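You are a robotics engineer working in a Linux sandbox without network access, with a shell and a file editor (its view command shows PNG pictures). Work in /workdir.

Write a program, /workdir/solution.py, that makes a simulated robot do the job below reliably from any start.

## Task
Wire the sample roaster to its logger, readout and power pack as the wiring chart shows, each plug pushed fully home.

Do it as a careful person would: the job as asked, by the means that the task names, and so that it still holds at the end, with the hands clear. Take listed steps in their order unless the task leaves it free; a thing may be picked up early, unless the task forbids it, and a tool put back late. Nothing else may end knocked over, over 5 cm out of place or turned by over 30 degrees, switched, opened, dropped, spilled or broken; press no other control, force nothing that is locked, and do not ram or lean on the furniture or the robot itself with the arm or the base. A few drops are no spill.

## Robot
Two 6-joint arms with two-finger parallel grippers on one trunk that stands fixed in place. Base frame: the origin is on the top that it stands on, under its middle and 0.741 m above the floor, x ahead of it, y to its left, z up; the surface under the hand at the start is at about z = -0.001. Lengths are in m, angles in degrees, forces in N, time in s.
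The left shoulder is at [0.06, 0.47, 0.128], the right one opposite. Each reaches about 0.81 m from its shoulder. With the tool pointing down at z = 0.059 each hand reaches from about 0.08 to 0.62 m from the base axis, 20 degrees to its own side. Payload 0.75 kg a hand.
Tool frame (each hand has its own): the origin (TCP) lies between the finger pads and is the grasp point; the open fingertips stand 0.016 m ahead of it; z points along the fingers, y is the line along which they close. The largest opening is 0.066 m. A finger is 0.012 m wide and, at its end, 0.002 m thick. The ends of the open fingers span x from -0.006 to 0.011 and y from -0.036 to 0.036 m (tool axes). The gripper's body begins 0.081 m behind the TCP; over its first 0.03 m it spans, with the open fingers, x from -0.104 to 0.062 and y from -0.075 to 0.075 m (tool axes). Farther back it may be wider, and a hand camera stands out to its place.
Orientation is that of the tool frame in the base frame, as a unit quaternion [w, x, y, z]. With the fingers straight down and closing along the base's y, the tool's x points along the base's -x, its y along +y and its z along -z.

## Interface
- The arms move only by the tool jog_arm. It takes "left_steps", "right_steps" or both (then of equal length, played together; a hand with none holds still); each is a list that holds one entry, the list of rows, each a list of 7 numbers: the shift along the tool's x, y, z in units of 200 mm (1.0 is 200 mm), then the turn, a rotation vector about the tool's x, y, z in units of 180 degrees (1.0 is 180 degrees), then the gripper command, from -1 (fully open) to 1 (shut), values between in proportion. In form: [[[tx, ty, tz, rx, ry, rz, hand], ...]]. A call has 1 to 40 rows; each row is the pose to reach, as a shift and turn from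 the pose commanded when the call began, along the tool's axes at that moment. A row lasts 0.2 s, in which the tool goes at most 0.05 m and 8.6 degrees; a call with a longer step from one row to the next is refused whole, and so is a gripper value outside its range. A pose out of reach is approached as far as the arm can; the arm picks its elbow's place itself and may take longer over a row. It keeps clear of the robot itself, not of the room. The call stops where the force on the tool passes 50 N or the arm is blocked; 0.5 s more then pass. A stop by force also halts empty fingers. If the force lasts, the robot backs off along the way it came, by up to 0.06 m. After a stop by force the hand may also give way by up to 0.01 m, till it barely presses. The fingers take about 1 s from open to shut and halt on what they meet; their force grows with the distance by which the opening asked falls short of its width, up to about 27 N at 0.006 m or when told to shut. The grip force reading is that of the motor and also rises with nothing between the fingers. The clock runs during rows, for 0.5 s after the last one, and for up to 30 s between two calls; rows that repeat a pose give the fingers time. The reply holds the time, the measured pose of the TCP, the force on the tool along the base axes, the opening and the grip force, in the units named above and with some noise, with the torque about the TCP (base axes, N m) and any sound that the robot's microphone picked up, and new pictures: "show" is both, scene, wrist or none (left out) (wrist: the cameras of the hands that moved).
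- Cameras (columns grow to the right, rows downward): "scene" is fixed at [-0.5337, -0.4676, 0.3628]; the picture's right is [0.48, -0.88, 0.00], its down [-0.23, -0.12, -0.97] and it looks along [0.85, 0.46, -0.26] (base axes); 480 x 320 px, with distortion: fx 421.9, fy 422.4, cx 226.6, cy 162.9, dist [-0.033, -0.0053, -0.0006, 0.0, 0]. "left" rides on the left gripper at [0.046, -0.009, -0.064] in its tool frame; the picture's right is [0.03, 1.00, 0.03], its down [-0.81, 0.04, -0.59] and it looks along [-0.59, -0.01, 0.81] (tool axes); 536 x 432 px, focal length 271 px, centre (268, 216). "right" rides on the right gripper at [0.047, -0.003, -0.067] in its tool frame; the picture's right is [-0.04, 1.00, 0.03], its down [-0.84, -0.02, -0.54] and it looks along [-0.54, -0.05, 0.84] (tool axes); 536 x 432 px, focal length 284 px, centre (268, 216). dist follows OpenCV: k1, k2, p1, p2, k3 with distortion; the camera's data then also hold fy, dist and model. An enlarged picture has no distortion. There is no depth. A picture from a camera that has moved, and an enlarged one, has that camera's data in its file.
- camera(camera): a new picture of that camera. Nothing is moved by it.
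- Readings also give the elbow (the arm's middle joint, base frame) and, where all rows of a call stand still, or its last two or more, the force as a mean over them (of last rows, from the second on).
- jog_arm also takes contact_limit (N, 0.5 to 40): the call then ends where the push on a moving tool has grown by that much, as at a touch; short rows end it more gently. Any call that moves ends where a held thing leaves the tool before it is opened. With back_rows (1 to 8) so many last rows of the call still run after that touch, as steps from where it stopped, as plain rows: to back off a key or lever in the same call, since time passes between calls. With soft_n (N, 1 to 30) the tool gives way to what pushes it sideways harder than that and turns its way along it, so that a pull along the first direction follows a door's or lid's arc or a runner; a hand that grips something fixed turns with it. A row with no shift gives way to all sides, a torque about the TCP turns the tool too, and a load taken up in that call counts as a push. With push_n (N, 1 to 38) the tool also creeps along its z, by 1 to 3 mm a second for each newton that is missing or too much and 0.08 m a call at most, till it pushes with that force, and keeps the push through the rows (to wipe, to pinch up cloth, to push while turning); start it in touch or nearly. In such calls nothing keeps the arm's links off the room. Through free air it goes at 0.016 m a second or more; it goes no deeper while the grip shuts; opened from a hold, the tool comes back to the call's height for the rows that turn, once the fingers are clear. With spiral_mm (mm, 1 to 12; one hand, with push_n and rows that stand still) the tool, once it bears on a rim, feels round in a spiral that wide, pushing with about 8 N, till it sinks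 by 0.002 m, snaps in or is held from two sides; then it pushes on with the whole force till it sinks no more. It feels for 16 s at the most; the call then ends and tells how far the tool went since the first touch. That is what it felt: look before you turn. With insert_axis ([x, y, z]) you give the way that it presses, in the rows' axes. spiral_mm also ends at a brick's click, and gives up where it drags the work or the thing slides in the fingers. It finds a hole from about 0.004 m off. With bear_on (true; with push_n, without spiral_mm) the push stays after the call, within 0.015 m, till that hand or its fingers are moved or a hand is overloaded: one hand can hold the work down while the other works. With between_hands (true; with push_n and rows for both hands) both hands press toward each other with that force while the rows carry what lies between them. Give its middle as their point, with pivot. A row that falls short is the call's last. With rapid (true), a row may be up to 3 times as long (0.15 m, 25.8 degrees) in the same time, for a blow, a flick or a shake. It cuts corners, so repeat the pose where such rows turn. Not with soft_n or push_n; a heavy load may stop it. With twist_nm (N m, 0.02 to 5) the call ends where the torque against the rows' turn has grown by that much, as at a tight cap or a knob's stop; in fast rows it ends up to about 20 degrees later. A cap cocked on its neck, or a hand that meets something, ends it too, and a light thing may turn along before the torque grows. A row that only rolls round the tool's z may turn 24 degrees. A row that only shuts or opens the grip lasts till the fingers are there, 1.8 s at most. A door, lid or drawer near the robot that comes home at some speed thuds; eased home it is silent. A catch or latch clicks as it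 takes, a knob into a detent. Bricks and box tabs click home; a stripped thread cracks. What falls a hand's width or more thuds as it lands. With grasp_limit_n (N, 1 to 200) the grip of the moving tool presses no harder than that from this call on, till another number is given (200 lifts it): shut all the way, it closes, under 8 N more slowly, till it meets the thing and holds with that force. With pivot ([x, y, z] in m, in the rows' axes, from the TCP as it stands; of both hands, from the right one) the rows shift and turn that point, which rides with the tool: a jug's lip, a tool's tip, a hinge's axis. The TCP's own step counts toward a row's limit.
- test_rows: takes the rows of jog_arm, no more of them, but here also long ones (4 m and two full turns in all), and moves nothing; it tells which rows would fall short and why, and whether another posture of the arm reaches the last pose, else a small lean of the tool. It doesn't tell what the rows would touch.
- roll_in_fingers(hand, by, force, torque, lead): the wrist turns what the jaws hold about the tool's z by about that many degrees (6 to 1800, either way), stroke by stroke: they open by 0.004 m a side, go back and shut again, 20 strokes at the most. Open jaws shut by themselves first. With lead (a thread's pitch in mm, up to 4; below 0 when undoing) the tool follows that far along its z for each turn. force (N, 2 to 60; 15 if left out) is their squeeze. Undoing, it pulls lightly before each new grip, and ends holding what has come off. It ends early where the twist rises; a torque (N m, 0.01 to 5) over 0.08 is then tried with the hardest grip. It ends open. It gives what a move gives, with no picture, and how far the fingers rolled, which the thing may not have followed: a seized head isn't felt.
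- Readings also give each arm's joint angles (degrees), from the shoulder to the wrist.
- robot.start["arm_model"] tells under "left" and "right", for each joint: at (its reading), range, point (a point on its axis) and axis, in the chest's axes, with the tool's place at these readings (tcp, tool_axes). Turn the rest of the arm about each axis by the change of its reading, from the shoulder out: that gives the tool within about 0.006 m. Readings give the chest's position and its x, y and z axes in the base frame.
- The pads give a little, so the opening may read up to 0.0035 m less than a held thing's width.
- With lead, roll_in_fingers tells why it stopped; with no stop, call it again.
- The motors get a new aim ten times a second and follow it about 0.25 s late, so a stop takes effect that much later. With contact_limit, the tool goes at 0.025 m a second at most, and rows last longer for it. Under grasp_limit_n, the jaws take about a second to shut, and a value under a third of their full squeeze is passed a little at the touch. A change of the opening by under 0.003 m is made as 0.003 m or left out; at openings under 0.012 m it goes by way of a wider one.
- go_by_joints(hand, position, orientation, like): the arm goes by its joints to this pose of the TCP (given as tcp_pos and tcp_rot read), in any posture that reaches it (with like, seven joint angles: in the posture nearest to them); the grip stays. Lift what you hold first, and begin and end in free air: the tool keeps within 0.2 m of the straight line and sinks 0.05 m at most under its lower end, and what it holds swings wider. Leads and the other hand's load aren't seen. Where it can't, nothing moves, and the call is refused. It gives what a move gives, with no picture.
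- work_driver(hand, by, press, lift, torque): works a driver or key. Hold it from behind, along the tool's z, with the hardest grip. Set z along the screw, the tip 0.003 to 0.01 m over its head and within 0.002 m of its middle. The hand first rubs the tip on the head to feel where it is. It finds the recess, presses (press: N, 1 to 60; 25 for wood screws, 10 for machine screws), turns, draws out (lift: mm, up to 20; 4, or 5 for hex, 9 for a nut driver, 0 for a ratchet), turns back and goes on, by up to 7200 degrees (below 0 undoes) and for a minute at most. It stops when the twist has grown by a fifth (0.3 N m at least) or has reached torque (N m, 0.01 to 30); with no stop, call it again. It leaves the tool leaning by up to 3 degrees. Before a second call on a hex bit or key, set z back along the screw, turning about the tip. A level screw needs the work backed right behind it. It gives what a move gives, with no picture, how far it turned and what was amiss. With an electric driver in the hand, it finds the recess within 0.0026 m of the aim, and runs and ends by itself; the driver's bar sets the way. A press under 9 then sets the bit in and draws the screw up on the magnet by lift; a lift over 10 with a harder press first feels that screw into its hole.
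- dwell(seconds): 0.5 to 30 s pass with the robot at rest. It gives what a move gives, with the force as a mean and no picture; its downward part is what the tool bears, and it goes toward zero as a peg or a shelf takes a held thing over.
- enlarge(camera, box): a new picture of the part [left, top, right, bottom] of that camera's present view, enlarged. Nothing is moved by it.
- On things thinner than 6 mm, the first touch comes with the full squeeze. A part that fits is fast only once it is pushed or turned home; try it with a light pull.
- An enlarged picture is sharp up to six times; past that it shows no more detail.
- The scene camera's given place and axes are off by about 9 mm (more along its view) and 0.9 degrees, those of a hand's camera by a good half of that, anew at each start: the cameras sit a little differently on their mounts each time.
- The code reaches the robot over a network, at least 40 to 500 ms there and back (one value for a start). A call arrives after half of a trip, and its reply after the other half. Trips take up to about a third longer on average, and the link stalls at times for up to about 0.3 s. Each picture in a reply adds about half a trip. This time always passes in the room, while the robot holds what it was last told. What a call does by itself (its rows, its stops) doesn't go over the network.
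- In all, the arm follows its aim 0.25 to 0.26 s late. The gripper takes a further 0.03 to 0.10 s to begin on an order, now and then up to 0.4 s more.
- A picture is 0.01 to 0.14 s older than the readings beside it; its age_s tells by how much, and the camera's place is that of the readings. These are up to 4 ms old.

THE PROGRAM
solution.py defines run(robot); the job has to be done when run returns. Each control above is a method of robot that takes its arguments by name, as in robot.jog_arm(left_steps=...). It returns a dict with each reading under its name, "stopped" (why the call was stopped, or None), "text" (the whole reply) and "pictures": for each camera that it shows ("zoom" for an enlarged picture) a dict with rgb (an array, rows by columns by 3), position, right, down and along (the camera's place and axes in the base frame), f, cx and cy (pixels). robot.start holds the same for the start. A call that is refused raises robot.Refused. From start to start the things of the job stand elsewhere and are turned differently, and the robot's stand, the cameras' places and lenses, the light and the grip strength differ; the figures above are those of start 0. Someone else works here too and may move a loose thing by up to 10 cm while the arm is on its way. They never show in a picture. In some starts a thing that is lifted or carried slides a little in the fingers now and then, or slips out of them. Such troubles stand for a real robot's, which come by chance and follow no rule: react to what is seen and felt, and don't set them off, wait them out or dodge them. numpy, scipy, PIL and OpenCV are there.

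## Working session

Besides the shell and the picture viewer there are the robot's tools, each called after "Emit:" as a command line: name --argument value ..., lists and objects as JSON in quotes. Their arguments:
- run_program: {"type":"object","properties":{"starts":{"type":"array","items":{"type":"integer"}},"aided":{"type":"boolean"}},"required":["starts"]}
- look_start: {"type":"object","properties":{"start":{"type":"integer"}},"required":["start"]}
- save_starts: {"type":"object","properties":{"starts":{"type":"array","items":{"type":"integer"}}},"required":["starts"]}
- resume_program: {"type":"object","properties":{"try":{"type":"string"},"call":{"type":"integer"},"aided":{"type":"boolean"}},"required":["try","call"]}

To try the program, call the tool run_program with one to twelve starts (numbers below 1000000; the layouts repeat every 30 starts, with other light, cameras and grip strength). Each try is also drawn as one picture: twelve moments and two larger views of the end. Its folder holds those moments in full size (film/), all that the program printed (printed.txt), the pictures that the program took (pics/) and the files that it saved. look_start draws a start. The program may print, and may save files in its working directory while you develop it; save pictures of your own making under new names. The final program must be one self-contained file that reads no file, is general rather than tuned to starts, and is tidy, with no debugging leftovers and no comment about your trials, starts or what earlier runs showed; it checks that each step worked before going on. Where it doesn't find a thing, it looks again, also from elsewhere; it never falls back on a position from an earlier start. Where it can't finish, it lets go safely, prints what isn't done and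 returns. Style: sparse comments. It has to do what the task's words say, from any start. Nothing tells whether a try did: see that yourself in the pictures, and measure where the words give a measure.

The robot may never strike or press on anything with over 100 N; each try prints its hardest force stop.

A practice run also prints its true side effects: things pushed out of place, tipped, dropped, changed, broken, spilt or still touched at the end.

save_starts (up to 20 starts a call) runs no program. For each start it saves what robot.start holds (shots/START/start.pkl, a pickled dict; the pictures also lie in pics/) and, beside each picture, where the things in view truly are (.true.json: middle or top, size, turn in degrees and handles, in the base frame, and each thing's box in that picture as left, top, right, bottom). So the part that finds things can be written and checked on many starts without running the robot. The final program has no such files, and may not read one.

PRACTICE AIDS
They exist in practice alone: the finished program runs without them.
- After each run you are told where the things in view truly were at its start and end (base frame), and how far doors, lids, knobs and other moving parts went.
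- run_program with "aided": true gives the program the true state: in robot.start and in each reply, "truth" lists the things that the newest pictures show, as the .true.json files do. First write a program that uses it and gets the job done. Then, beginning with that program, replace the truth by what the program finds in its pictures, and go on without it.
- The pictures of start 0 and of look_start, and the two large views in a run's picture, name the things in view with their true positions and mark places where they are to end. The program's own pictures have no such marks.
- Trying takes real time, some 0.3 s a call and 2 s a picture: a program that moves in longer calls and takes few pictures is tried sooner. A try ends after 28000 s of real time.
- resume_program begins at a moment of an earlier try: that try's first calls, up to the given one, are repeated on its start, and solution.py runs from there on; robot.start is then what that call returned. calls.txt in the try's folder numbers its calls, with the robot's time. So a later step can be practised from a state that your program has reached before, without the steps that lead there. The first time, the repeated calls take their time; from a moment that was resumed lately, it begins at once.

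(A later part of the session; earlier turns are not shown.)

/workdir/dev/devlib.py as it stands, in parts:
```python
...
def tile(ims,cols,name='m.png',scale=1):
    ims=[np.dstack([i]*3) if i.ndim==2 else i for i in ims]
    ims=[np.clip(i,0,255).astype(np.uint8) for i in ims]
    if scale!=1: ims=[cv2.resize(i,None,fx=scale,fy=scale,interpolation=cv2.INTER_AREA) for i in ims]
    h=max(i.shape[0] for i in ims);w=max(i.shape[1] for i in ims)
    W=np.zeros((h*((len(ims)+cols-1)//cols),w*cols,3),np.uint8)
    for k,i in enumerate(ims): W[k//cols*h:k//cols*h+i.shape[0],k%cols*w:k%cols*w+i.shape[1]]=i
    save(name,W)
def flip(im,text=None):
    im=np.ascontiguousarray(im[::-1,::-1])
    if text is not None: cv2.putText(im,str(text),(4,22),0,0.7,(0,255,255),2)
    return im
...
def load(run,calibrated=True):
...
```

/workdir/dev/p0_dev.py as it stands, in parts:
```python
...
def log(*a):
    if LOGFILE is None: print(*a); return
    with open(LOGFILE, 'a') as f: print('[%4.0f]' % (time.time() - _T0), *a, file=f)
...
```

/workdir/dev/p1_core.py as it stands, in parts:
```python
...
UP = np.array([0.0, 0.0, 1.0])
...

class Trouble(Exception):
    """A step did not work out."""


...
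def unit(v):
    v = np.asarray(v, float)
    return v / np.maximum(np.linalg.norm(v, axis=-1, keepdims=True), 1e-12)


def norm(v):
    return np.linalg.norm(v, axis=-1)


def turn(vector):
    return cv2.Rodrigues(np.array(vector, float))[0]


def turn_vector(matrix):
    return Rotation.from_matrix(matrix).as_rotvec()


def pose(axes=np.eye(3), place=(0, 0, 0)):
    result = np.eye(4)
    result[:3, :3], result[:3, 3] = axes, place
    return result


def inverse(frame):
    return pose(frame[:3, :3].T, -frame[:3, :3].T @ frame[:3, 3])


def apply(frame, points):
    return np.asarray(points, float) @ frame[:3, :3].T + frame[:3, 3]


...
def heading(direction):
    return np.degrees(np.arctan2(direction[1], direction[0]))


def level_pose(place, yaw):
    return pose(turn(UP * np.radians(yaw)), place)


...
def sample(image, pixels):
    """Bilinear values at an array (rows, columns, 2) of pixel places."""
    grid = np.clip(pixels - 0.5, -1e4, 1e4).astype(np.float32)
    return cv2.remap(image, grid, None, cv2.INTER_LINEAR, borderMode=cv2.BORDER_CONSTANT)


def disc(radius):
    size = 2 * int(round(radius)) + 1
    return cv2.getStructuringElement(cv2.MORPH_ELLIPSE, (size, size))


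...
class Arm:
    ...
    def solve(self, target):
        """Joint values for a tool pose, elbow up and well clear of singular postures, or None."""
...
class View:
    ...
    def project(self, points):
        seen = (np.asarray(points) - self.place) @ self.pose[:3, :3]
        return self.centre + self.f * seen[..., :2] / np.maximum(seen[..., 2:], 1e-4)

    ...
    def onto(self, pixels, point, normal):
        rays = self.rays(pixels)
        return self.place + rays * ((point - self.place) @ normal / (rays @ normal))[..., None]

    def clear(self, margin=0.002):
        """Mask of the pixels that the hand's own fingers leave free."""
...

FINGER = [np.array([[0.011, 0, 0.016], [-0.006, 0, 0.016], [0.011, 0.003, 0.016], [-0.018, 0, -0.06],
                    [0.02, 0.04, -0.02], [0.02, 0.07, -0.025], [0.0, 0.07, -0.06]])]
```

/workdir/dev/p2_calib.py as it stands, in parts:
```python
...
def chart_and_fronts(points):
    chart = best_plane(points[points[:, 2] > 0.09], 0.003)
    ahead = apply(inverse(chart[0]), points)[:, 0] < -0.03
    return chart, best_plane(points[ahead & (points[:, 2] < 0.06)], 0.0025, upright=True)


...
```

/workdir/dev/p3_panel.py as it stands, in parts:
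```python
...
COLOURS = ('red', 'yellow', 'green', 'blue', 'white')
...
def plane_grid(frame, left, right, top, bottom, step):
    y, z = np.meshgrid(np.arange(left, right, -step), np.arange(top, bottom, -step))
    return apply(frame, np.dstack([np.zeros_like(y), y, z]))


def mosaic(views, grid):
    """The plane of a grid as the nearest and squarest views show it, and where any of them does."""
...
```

View /workdir/tmp/m.png

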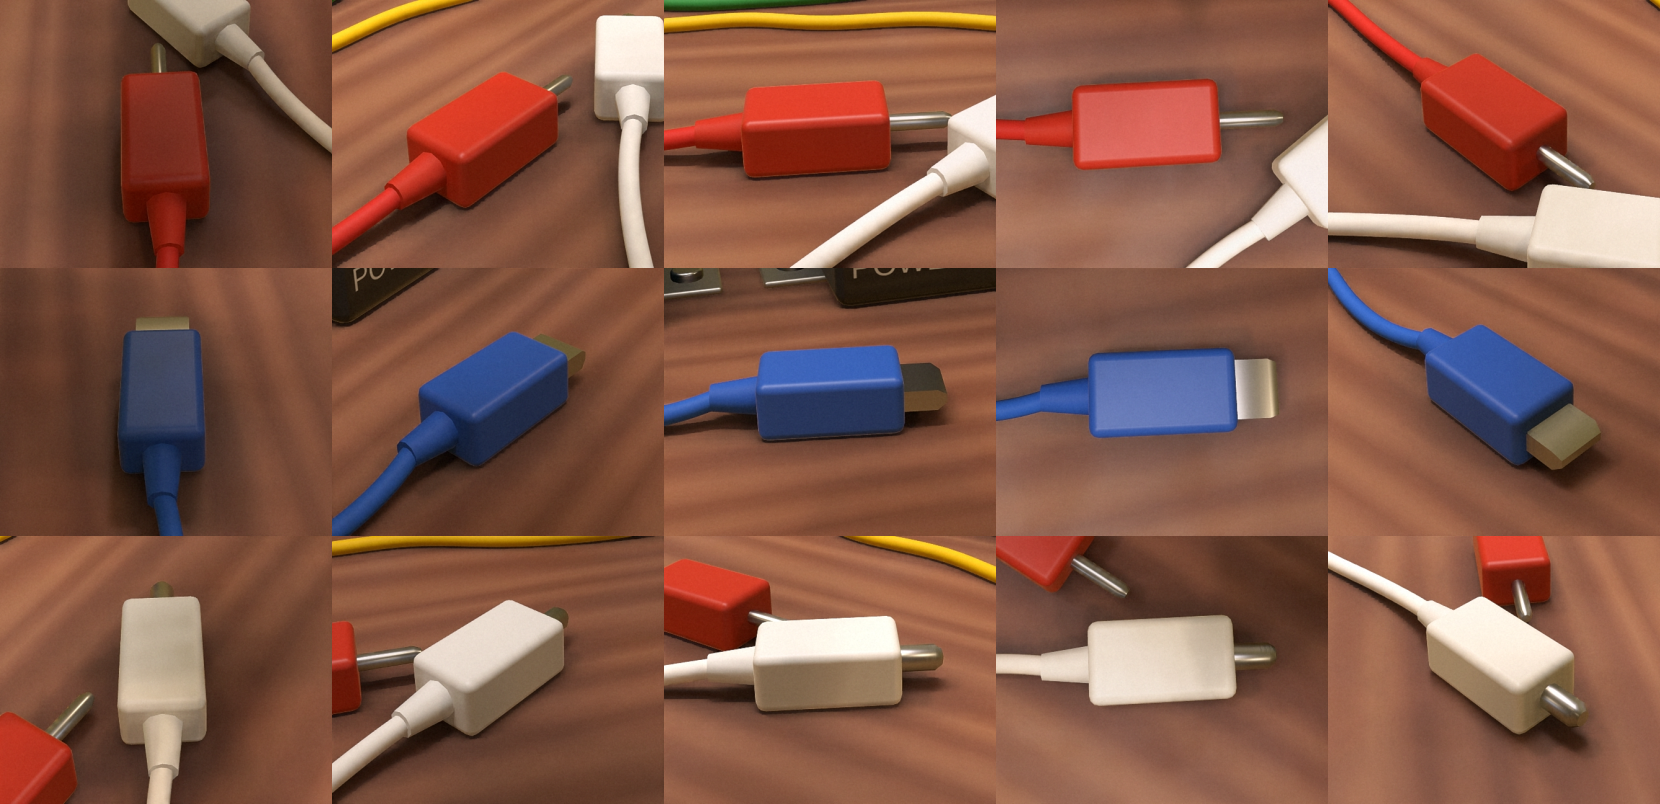

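```bash
cd /workdir; python3 - <<'EOF'
s=open('dev/p1_core.py').read()
i=s.index("\n\nFINGER = [")
s=s[:i]
s=s.replace("\n\nclass Trouble","""# Two convex pieces of a shut finger, in the tool's frame.
FINGER = [np.array([[-2, 0, 16.5], [8, 0, 16.5], [8, 1.5, 16.5], [-29, 4.5, -43], [-28, 6, -55], [23, 4.5, -43],
                    [20, 23, -28], [20, 27, -43], [-28, 27, -55]]) / 1000,
          np.array([[20, 4, -30], [28, 4.5, -40], [28, 5, -48], [20, 23, -30], [28, 26, -40], [28, 27, -48],
                    [0, 5, -55], [0, 27, -55]]) / 1000]
FINGERTIP = np.array([0.003, 0.0, 0.0165])


class Trouble""",1)
open('dev/p1_core.py','w').write(s)
EOF
cat > dev/p4_plugs.py <<'EOF'


# ---------------------------------------------------------------- plugs and leads

# A plug's frame lies in the middle of its body, with x toward the tip.
BODY = np.array([0.014, 0.008, 0.006])
ROUNDING = 0.0013
PIN_LENGTH = {'jack': 0.013, 'barrel': 0.009, 'usb': 0.009}
CORNERS = np.array(list(itertools.product((-1, 1), repeat=3)), float)
RELIEF = np.array([[-0.014, 0.0035], [-0.024, 0.0025]])


def outline(view, frame, scale):
    """Points on the plug's skeleton (its frame) that make up its silhouette, their radii and outward normals."""
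    corners = CORNERS * (BODY - ROUNDING)
    pixels = view.project(apply(frame, corners * scale))
    hull = cv2.convexHull(pixels.astype(np.float32), returnPoints=False).ravel()
    per_metre = scale * view.f / ((frame[:3, 3] - view.place) @ view.pose[:3, 2])
    root, end = view.project(apply(frame, np.outer(RELIEF[:, 0], [scale, 0, 0])))
    back = unit(end - root)
    across = np.array([-back[1], back[0]])
    result = []
    for a, b in zip(hull, np.roll(hull, -1)):
        along = unit(pixels[b] - pixels[a])
        normal = np.array([along[1], -along[0]])
        normal *= np.sign(normal @ (pixels[a] - pixels.mean(0)))
        for part in np.linspace(0.02, 0.98, 2 + int(norm(pixels[b] - pixels[a]) / per_metre / 0.0009)):
            off = pixels[a] + part * (pixels[b] - pixels[a]) + normal * ROUNDING * per_metre - root
            if abs(off @ across) > 0.0043 * per_metre or off @ back < -0.002 * per_metre:
                result.append((*(corners[a] + part * (corners[b] - corners[a])), ROUNDING, *normal))
    for part, side in itertools.product(np.linspace(0.1, 0.95, 8), (1, -1)):
        x, radius = RELIEF[0] + part * (RELIEF[1] - RELIEF[0])
        place = root + part * (end - root) + side * across * radius * per_metre
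        if cv2.pointPolygonTest(pixels[hull].astype(np.float32), tuple(place), True) < -0.002 * per_metre:
            result.append((x, 0, 0, radius, *(side * across)))
    result = np.array(result)
    return result[:, :3], result[:, 3], result[:, 4:], per_metre


def outline_pixels(view, frame, scale, points, radii, normals):
    places = apply(frame, points * scale)
    return view.project(places) + normals * (radii * scale * view.f / ((places - view.place) @ view.pose[:3, 2]))[:, None]


def plug_likeness(view, frame, scale, free):
    """For each pixel, how much more its colour is found within the expected silhouette than round it."""
    *edge, per_metre = outline(view, frame, scale)
    body = np.zeros(free.shape, np.uint8)
    cv2.fillConvexPoly(body, cv2.convexHull(outline_pixels(view, frame, scale, *edge).astype(np.int32)), 1)
    depth = (cv2.distanceTransform(body, cv2.DIST_L2, 3) - cv2.distanceTransform(1 - body, cv2.DIST_L2, 3)) / per_metre
    red, green, blue = cv2.split(np.log(cv2.GaussianBlur(view.rgb, (0, 0), 0.7) + np.float32(12)))
    bins = [np.clip(value, 0, 47).astype(int) for value in
            (24 + (red - green) * 13, 24 + (blue - green) * 10, (np.maximum(green, np.maximum(red, blue)) - 2.6) * 15)]
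    inside, outside = np.zeros((2, 48, 48, 48))
    for counts, region in ((inside, (depth > 0.0008) & (free > 0)), (outside, (depth < -0.001) & (depth > -0.012))):
        np.add.at(counts, tuple(value[region] for value in bins), 1 / max(region.sum(), 1))
    inside, outside = ndimage.gaussian_filter(inside, 1.2), ndimage.gaussian_filter(outside, 1.2)
    return (inside / (inside + outside + 2e-6))[tuple(bins)].astype(np.float32)


def find_edges(view, likeness, free, frame, scale, reach):
    """Where the silhouette truly runs, within reach of where the frame puts it."""
    points, radii, normals, per_metre = outline(view, frame, scale)
    pixels = outline_pixels(view, frame, scale, points, radii, normals)
    step = 0.0001
    across = np.arange(-reach - 0.0012, reach + 0.00125, step) * per_metre
    grid = pixels[:, None] + normals[:, None] * across[:, None]
    strips = [grid + normals[:, None, ::-1] * [1, -1] * shift * per_metre for shift in np.linspace(-4e-4, 4e-4, 5)]
    colour, like = (np.mean([sample(image, strip) for strip in strips], axis=0) for image in (view.rgb, likeness))
    contrast = norm(ndimage.gaussian_filter1d(colour, max(1.2, 0.8 / per_metre / step), axis=1, order=1))
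    like = ndimage.uniform_filter1d(like, 9, axis=1)
    fall = np.maximum(np.roll(like, 6, 1) - np.roll(like, -6, 1), 0)
    score = (contrast / (contrast.max(1, keepdims=True) + 0.5) * (fall + 0.1))[:, 12:-12]
    best, each = score.argmax(1), np.arange(len(points))
    peak = np.maximum(score - 0.7 * score.max(1, keepdims=True), 1e-9) * (np.abs(np.arange(score.shape[1]) - best[:, None]) < 4)
    found = pixels + normals * (peak @ across[12:-12] / peak.sum(1))[:, None]
    visible = sample(free, (pixels - normals * 0.0012 * per_metre)[None])[0] > 0
    return points[visible], radii[visible], normals[visible], found[visible], score[each, best][visible], per_metre


def fit_plug(views, frame, scale, spread, reach=0.005, carriers=None):
    """Fits the plug's silhouette. spread: how far shift, turn (own axes) and scale may be from those given.

    With carriers, the frame is relative to one pose for each view. Returns frame, scale and the share that fits.
    """
    carriers = carriers or [np.eye(4)] * len(views)
    frees = [view.clear(0) for view in views]

    def model(values):
        change = values * spread
        return frame @ pose(turn(change[3:6]), change[:3]), scale + change[6]

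    def misses(values):
        trial, size = model(values)
        return np.concatenate([((outline_pixels(view, carrier @ trial, size, *edge[:3]) - edge[3]) * edge[2]).sum(1) / edge[5]
                               for view, carrier, edge in zip(views, carriers, edges)])

    values = np.zeros(7)
    for count, part in enumerate((1, 1, 0.6, 0.4, 0.2, 0.1)):
        trial, size = model(values)
        if count % 2 == 0:
            likes = [plug_likeness(view, carrier @ trial, size, free) for view, carrier, free in zip(views, carriers, frees)]
        within = max(reach * part, 0.0008)
        edges = [find_edges(view, like, free, carrier @ trial, size, within)
                 for view, like, free, carrier in zip(views, likes, frees, carriers)]
        strength = np.concatenate([edge[4] for edge in edges])
        if len(strength) < 15:
            return frame, scale, 0.0
        slope = np.array([(misses(values + 1e-3 * axis) - misses(values)) / 1e-3 for axis in np.eye(7)]).T
        miss, change = misses(values), np.zeros(7)
        for tolerance in within * np.array([1, 0.6, 0.4, 0.3, 0.3, 0.3]):
            weight = np.minimum(strength, 0.5) / (1 + ((miss + slope @ change) / tolerance) ** 2) / (0.4 * within) ** 2
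            change = -np.linalg.solve(slope.T * weight @ slope + np.eye(7), slope.T @ (weight * miss) + values)
        values = values + change
    fit_plug.edges = edges
    return (*model(values), float(np.mean((np.abs(misses(values)) < 0.0004) & (strength > 0.12))))


class Top:
    """The bench as one view shows it, from above: a millimetre a cell, rows along x and columns along y."""

    def __init__(self, view, level, white, fronts):
        self.view, self.level = view, level
        self.corner = np.array([view.place[0], view.place[1], level]) - [0.3, 0.3, 0]
        self.places = self.corner + np.dstack([*np.mgrid[:600, :600], np.zeros((600, 600))]) / 1000
        pixels, arrow = view.project(self.places), self.places - view.place
        free = cv2.erode(view.clear(), disc(2), borderValue=0)
        self.seen = ((sample(free, pixels) > 0) & (-arrow[..., 2] > 0.55 * norm(arrow))
                     & (apply(inverse(fronts), self.places)[..., 0] < -0.002))
        rgb = sample(cv2.GaussianBlur(view.rgb, (0, 0), 0.6), pixels) * self.seen[..., None].astype(np.float32)
        fill = cv2.blur(rgb, (61, 61)) / (cv2.blur(np.float32(self.seen), (61, 61)) + 1e-4)[..., None]
        ground = cv2.medianBlur(np.where(self.seen[..., None], rgb, fill).astype(np.uint8), 55)
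        red, green, blue = cv2.split(np.log((rgb + 15) / (ground + np.float32(15))))
        hue, saturation, value = cv2.split(cv2.cvtColor(np.float32(rgb / white), cv2.COLOR_RGB2HSV))
        self.rgb = rgb
        self.leads = dict(zip(COLOURS, self.seen & (value > 35) & np.array([
            ((hue < 18) | (hue > 335)) & (saturation > 0.45) & (red - green > 0.28),
            (hue > 30) & (hue < 72) & (saturation > 0.45) & (green + 0.4 * np.maximum(green - blue - 0.3, 0) > 0.22),
            (hue > 85) & (hue < 175) & (saturation > 0.28) & (green - red > 0.3),
            (hue > 195) & (hue < 260) & (saturation > 0.33) & (blue - red > 0.4),
            (saturation < 0.33) & (green > 0.22) & (blue > 0.33)])))

    def plugs(self, colour):
        """Rough frames of the plugs of this colour, each with how well its shape agrees."""
        mask = self.leads[colour].astype(np.uint8)
        thick = cv2.morphologyEx(cv2.morphologyEx(mask, cv2.MORPH_CLOSE, disc(1)), cv2.MORPH_OPEN, disc(4))
        signed = np.pad(np.float32(2.0 * mask - 1) * self.seen, 50)
        found = []
        for column, row in cv2.connectedComponentsWithStats(thick)[3][1:].astype(int):
            middle, trials = self.places[row, column], []
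            for yaw in range(0, 360, 8):
                frame, shape = level_pose(middle, yaw), np.zeros((81, 81), np.uint8)
                for part in (CORNERS * (BODY - 0.0005), CORNERS * [0.008, 0.0018, 0.001] - [0.021, 0, 0]):
                    cells = (self.view.onto(self.view.project(apply(frame, part)), middle, UP) - middle) * 1000 + 40
                    cv2.fillConvexPoly(shape, cv2.convexHull(np.round(cells[:, 1::-1]).astype(np.int32)), 1)
                template = np.float32(1.5 * shape - 0.5 * cv2.dilate(shape, disc(4)))
                match = cv2.matchTemplate(signed[row:row + 101, column:column + 101], template, cv2.TM_CCORR)
                shift = np.array(np.unravel_index(match.argmax(), match.shape)) - 10
                trials.append((match.max() / np.abs(template).sum(), yaw, *shift))
            score, yaw, x, y = max(trials)
            if score > 0.5:
                found.append((score, level_pose(middle + [x / 1000, y / 1000, 0], yaw)))
        return found


def paper_colour(views, chart):
    """The colour that white has in these views."""
    sheet, seen = mosaic(views, plane_grid(chart, 0.1, -0.1, 0.07, -0.07, 0.002))
    colours = sheet[seen & (sheet.max(2) < 252)]
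    if len(colours) < 100:
        return np.ones(3)
    colours = colours[colours.min(1) >= np.median(colours.min(1))]
    return np.median(colours / colours.mean(1, keepdims=True), axis=0)
EOF
cat >> dev/devlib.py <<'EOF'
def draw_fit(v,frame,scale,edge=None,kind='jack'):
    im=v.rgb.copy();e=outline(v,frame,scale)
    for p in outline_pixels(v,frame,scale,*e[:3]): cv2.circle(im,tuple(((p-.5)*16).astype(int)),16,(0,255,255),-1,cv2.LINE_AA,4)
    if edge is not None:
        for p,w in zip(edge[3],edge[4]):
            if w>.12: cv2.circle(im,tuple(((p-.5)*16).astype(int)),10,(255,0,255),-1,cv2.LINE_AA,4)
    p=v.project(apply(frame,[(BODY[0]+PIN_LENGTH[kind])*scale,0,0]));cv2.drawMarker(im,tuple(p.astype(int)),(0,255,0),0,8)
    return im
EOF
cat > tmp/t6.py <<'EOF'
import sys; sys.path.insert(0,'dev')
from devlib import *
import devlib
arms,R=load('runs/009_start19');ims=[];E=[]
for t,V,d in R:
    if t=='plug':
        tr=d['truth'];F0=level_pose(tr['centre'],tr['yaw']+90)
        t0=time.time();F,s,q=fit_plug(V,F0,1.0,np.array([.01]*3+[.2]*3+[.05]));print(time.time()-t0,(inverse(F0)@F)[:3,3]*1000,np.degrees(turn_vector((inverse(F0)@F)[:3,:3])),s,q)
        for v in V:
            F1,s1,q=fit_plug([v],F,s,np.array([.01]*3+[.2]*3+[1e-4]));print('   ',((inverse(F)@F1)[:3,3]*1000).round(1),np.degrees(turn_vector((inverse(F)@F1)[:3,:3])).round(1),round(q,2))
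            E.append((v,F1,s,fit_plug.edges[0]))
def res(x):
    r=[]
    for k,(v,F,s,e) in enumerate(E):
        y=x[4+6*k:10+6*k];box=e[1]==ROUNDING;rad=ROUNDING+x[3]*1e-3
        P=e[0][box]/(BODY-ROUNDING)*(BODY+x[:3]*1e-3-rad)
        r.append(((outline_pixels(v,F@pose(turn(y[3:]*.05),y[:3]*1e-3),s,P,np.full(len(P),rad),e[2][box])-e[3][box])*e[2][box]).sum(1)/e[5]*1e4)
    return np.r_[np.concatenate(r),x[4:]*.3,x[1]*1e3]
o=least_squares(res,np.zeros(4+6*len(E)),loss='cauchy');print(o.x[:4],np.median(abs(o.fun))/10)
for s in (30,1,2,11,14,19):
    arms,R=load(f'runs/008_start{s}');D={t:(v,d) for t,v,d in R}
    (c,cp),(f,fp)=chart_and_fronts(D['cal'][1]['points'])
    truth=[t for t in D['start'][1]['start']['truth'] if 'plug' in t['name']]
    wh={a:paper_colour([v for v in D['first'][0] if v.arm is a],c) for a in arms};out=[];t0=time.time()
    for k,v in enumerate(D['table'][0]):
        T=Top(v,truth[0]['centre'][2],wh[v.arm],f)
        for col in COLOURS:
            for sc,F in T.plugs(col):
                t=min((t for t in truth if t['name'].startswith(col)),key=lambda t:norm(F[:3,3]-t['centre']))
                out.append('%s%.2f/%d/%d'%(col[0],sc,norm(F[:3,3]-t['centre'])*1000,(heading(F[:3,0])-t['yaw']-90+180)%360-180))
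        if k==1:
            m=sum(T.leads[c_][...,None]*np.array(x) for c_,x in zip(COLOURS,([255,0,0],[255,255,0],[0,255,0],[0,80,255],[255,255,255])))+T.seen[...,None]*30
            ims.append(flip(m.clip(0,255).astype(np.uint8),s)[50:450])
    print(s,list(wh.values()),round(time.time()-t0,1),' '.join(sorted(out)))
tile(ims,3,scale=.8)
EOF
python3 tmp/t6.py
```

```text
0.2728703022003174 [-2.7292  1.3146  0.6721] [1.8049 0.3241 0.9869] 1.0320499827309813 0.7139959432048681
    [-0.6 -0.5  0.6] [-1.8  0.  -0.9] 1.0
    [ 0.9  0.6 -0.9] [-1.7 -1.2 -1.3] 0.98
    [ 0.  -0.9  0.6] [-2.3 -0.3 -0.7] 0.87
    [-0.2  0.2  1.1] [-0.6  1.2 -0.7] 1.0
    [-1.1  1.4 -0.9] [-0.4  0.2 -0.5] 0.96
0.28180909156799316 [0.0206 1.0894 1.2075] [ 0.2712 -0.1512 -0.2401] 1.0362656733381739 0.7195121951219512
    [ 0.3 -0.5 -0.4] [-0.  -0.2 -0.2] 0.97
    [ 1.5  1.  -1.1] [-0.3 -0.9 -0.9] 0.95
    [-0.  -0.9  0.3] [ 2.6  0.2 -0.3] 0.96
    [-0.1  0.2  0.1] [ 0.2  0.8 -0.1] 1.0
    [-1.3  1.2 -1.2] [1.4 0.4 0. ] 0.86
0.2951679229736328 [-0.0336  1.3395  0.8823] [0.1825 0.2716 0.3828] 1.0333901634018081 0.8065173116089613
    [-0.4 -0.5  0.4] [-0.1  0.7 -0.6] 1.0
    [ 0.7  0.4 -0.9] [-0.6 -1.2 -1.4] 0.95
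    [-0.  -1.1  0.8] [-1.1  0.1 -0. ] 0.93
    [-0.3  0.1  1.3] [ 0.   0.7 -0.6] 1.0
    [-0.8  1.2 -1.1] [ 0.8  0.3 -0.1] 0.96
[ 0.1638 -0.      0.162   0.2858] 0.01419274053240972
30 [array([1.0514, 1.0488, 0.9005], dtype=float32), array([1.1341, 1.0242, 0.8403], dtype=float32)] 1.8 b0.72/5/1 b0.78/5/1 b0.82/4/1 b0.85/6/2 b0.89/7/2 g0.66/6/-2 g0.78/8/-3 g0.80/8/-2 g0.84/6/-2 g0.85/7/-3 r0.71/6/-7 r0.72/6/-3 r0.77/7/-7 r0.79/6/1 r0.81/6/-3 r0.82/6/1 w0.56/4/4 w0.61/366/-52 w0.62/333/36 w0.62/408/116 w0.67/333/-52 w0.68/6/-1 w0.69/408/76 w0.70/6/-1 w0.74/4/4 w0.75/8/4 w0.84/3/-4 w0.88/6/-1 y0.69/3/1 y0.69/9/-5 y0.72/8/3 y0.74/6/1 y0.84/6/3
1 [array([1.0502, 1.0365, 0.9116], dtype=float32), array([1.0834, 0.9709, 0.9433], dtype=float32)] 1.3 b0.83/4/-3 b0.84/4/-3 b0.85/4/4 b0.85/6/4 g0.82/5/2 g0.84/5/-3 g0.87/4/-3 g0.89/4/-3 g0.89/6/2 r0.57/7/-3 r0.84/2/-3 r0.86/2/-3 r0.86/2/-3 r0.89/5/-3 w0.57/429/-95 w0.60/476/-47 w0.66/377/89 w0.67/380/113 w0.68/448/-87 w0.73/4/1 w0.78/5/-2 w0.83/5/-2 w0.87/3/1 w0.90/6/-2 y0.84/5/2 y0.85/3/-2 y0.85/4/2 y0.88/3/-2 y0.90/3/-2 y0.90/5/2
2 [array([1.054 , 1.0431, 0.9017], dtype=float32), array([1.1245, 0.9907, 0.8846], dtype=float32)] 1.6 b0.83/6/-6 b0.85/3/2 b0.87/7/2 b0.87/8/2 b0.87/9/2 g0.82/5/-1 g0.83/5/1 g0.86/6/1 g0.89/6/-1 g0.90/6/-1 r0.84/4/-4 r0.84/5/-4 r0.85/4/-4 r0.86/4/-3 r0.88/5/-3 r0.89/6/-3 w0.59/243/-170 w0.61/297/62 w0.66/248/86 w0.67/272/166 w0.67/416/118 w0.68/402/-90 w0.68/6/178 w0.70/300/-42 w0.85/6/2 w0.86/4/-2 w0.86/7/2 w0.87/4/-2 w0.88/9/2 w0.90/3/-2 y0.81/7/-1 y0.89/5/-1 y0.89/7/0 y0.92/4/-1
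11 [array([0.9799, 1.0684, 0.957 ], dtype=float32), array([1.0245, 1.0357, 0.9384], dtype=float32)] 2.1 b0.51/9/-4 b0.72/7/-4 b0.84/2/6 b0.85/2/6 b0.85/5/-4 g0.80/4/-4 g0.80/5/4 g0.81/5/-4 g0.82/4/-4 g0.83/4/-4 r0.72/7/-3 r0.76/7/-3 r0.81/8/5 r0.82/4/1 r0.84/5/1 r0.87/5/1 r0.89/4/1 w0.51/392/159 w0.53/348/-129 w0.59/267/143 w0.61/274/-137 w0.63/314/-1 w0.63/351/151 w0.63/389/-9 w0.63/426/111 w0.64/310/-169 w0.65/269/-137 w0.65/313/167 w0.65/7/7 w0.66/371/-169 w0.66/375/7 w0.66/393/-137 w0.68/354/-129 w0.70/4/-1 w0.70/4/-1 w0.70/422/-97 w0.81/392/159 w0.81/5/-1 w0.86/4/-1 w0.86/5/-1 w0.87/392/159 y0.76/6/-1 y0.78/5/-1 y0.82/5/-1 y0.85/4/3 y0.86/3/3
14 [array([1.0659, 0.9958, 0.9338], dtype=float32), array([1.0754, 1.0019, 0.9222], dtype=float32)] 1.5 b0.58/4/4 b0.63/4/5 b0.69/4/5 b0.70/4/5 b0.84/4/-4 b0.86/2/-4 g0.53/1/-1 g0.59/6/-5 g0.83/5/-5 g0.87/1/-1 g0.87/1/-1 g0.88/4/-5 r0.83/2/2 r0.84/5/-4 r0.85/1/2 r0.86/5/-4 r0.86/5/-4 w0.51/195/55 w0.60/210/79 w0.60/329/-81 w0.63/251/103 w0.65/214/-89 w0.65/356/119 w0.67/192/-169 w0.67/254/-97 w0.68/288/31 w0.82/3/-3 w0.82/4/-1 w0.86/2/-1 w0.86/3/-1 w0.86/4/-3 w0.87/2/-3 y0.55/1/0 y0.84/4/-6 y0.86/4/2 y0.86/4/2 y0.89/7/2 y0.90/0/0
19 [array([1.0764, 1.0295, 0.8906], dtype=float32), array([1.0784, 1.0201, 0.8997], dtype=float32)] 1.6 b0.83/2/2 b0.84/2/2 b0.86/3/-3 b0.86/3/-3 g0.68/3/4 g0.78/3/-4 g0.79/3/4 g0.81/1/-4 g0.82/3/4 g0.84/1/4 r0.57/3/3 r0.72/1/2 r0.72/3/3 r0.79/3/3 r0.84/2/-5 r0.84/2/-6 r0.86/1/2 w0.60/589/-64 w0.62/574/-161 w0.64/578/14 w0.64/649/-177 w0.64/676/-121 w0.65/575/-89 w0.68/680/-89 w0.68/687/167 w0.69/651/79 w0.69/690/151 w0.75/0/-1 w0.77/396/-161 w0.82/0/-1 w0.89/2/-1 w0.90/1/-1 y0.55/4/6 y0.59/2/1 y0.78/3/-7 y0.79/5/-7 y0.85/3/-2 y0.88/1/-2
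```

View /workdir/tmp/m.png

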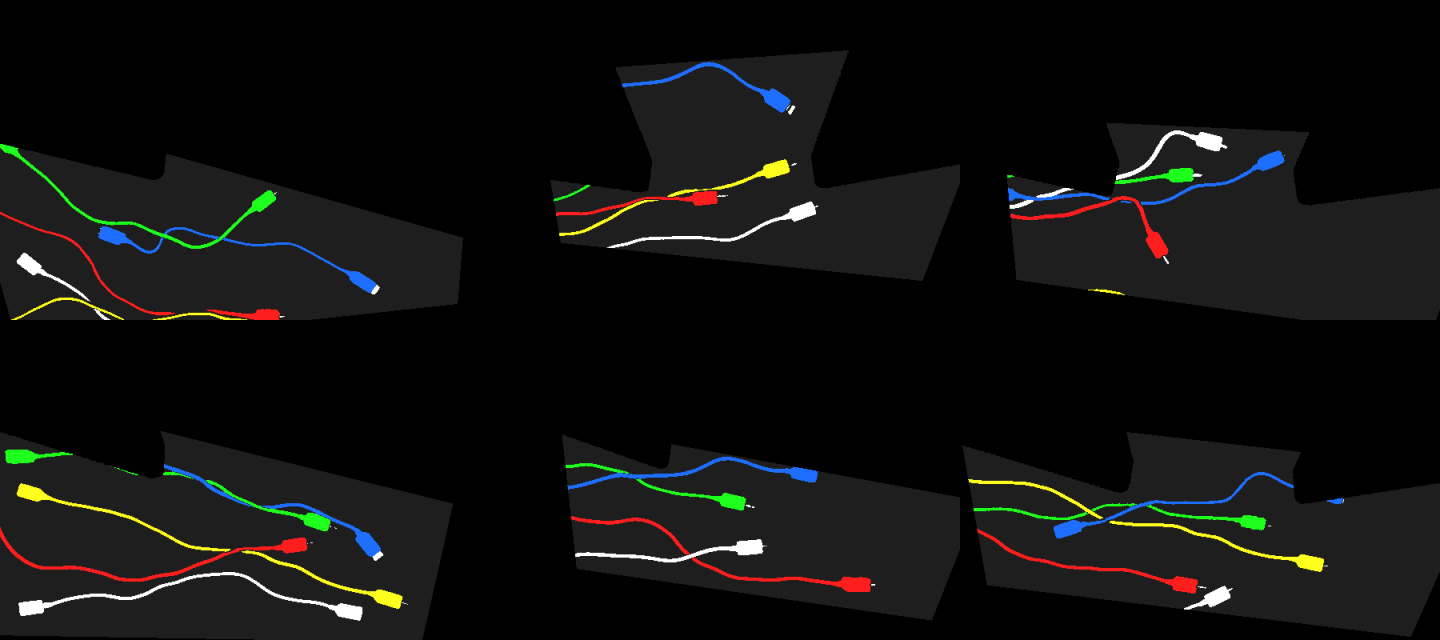

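```bash
cd /workdir && ls && cat build.sh && wc -l dev/*.py
```

```text
__pycache__
build.sh
dev
mont.py
pics
runs
shots
solution.py
start0
tmp
#!/bin/bash
cd /workdir; cat dev/p[0-9]*.py $@ > solution.py; python3 -m py_compile solution.py
   25 dev/base0.py
   41 dev/devlib.py
   41 dev/main_survey.py
   17 dev/main_x.py
   15 dev/p0_dev.py
  318 dev/p1_core.py
  150 dev/p2_calib.py
  157 dev/p3_panel.py
  173 dev/p4_plugs.py
   17 dev/xload.py
  954 total
```

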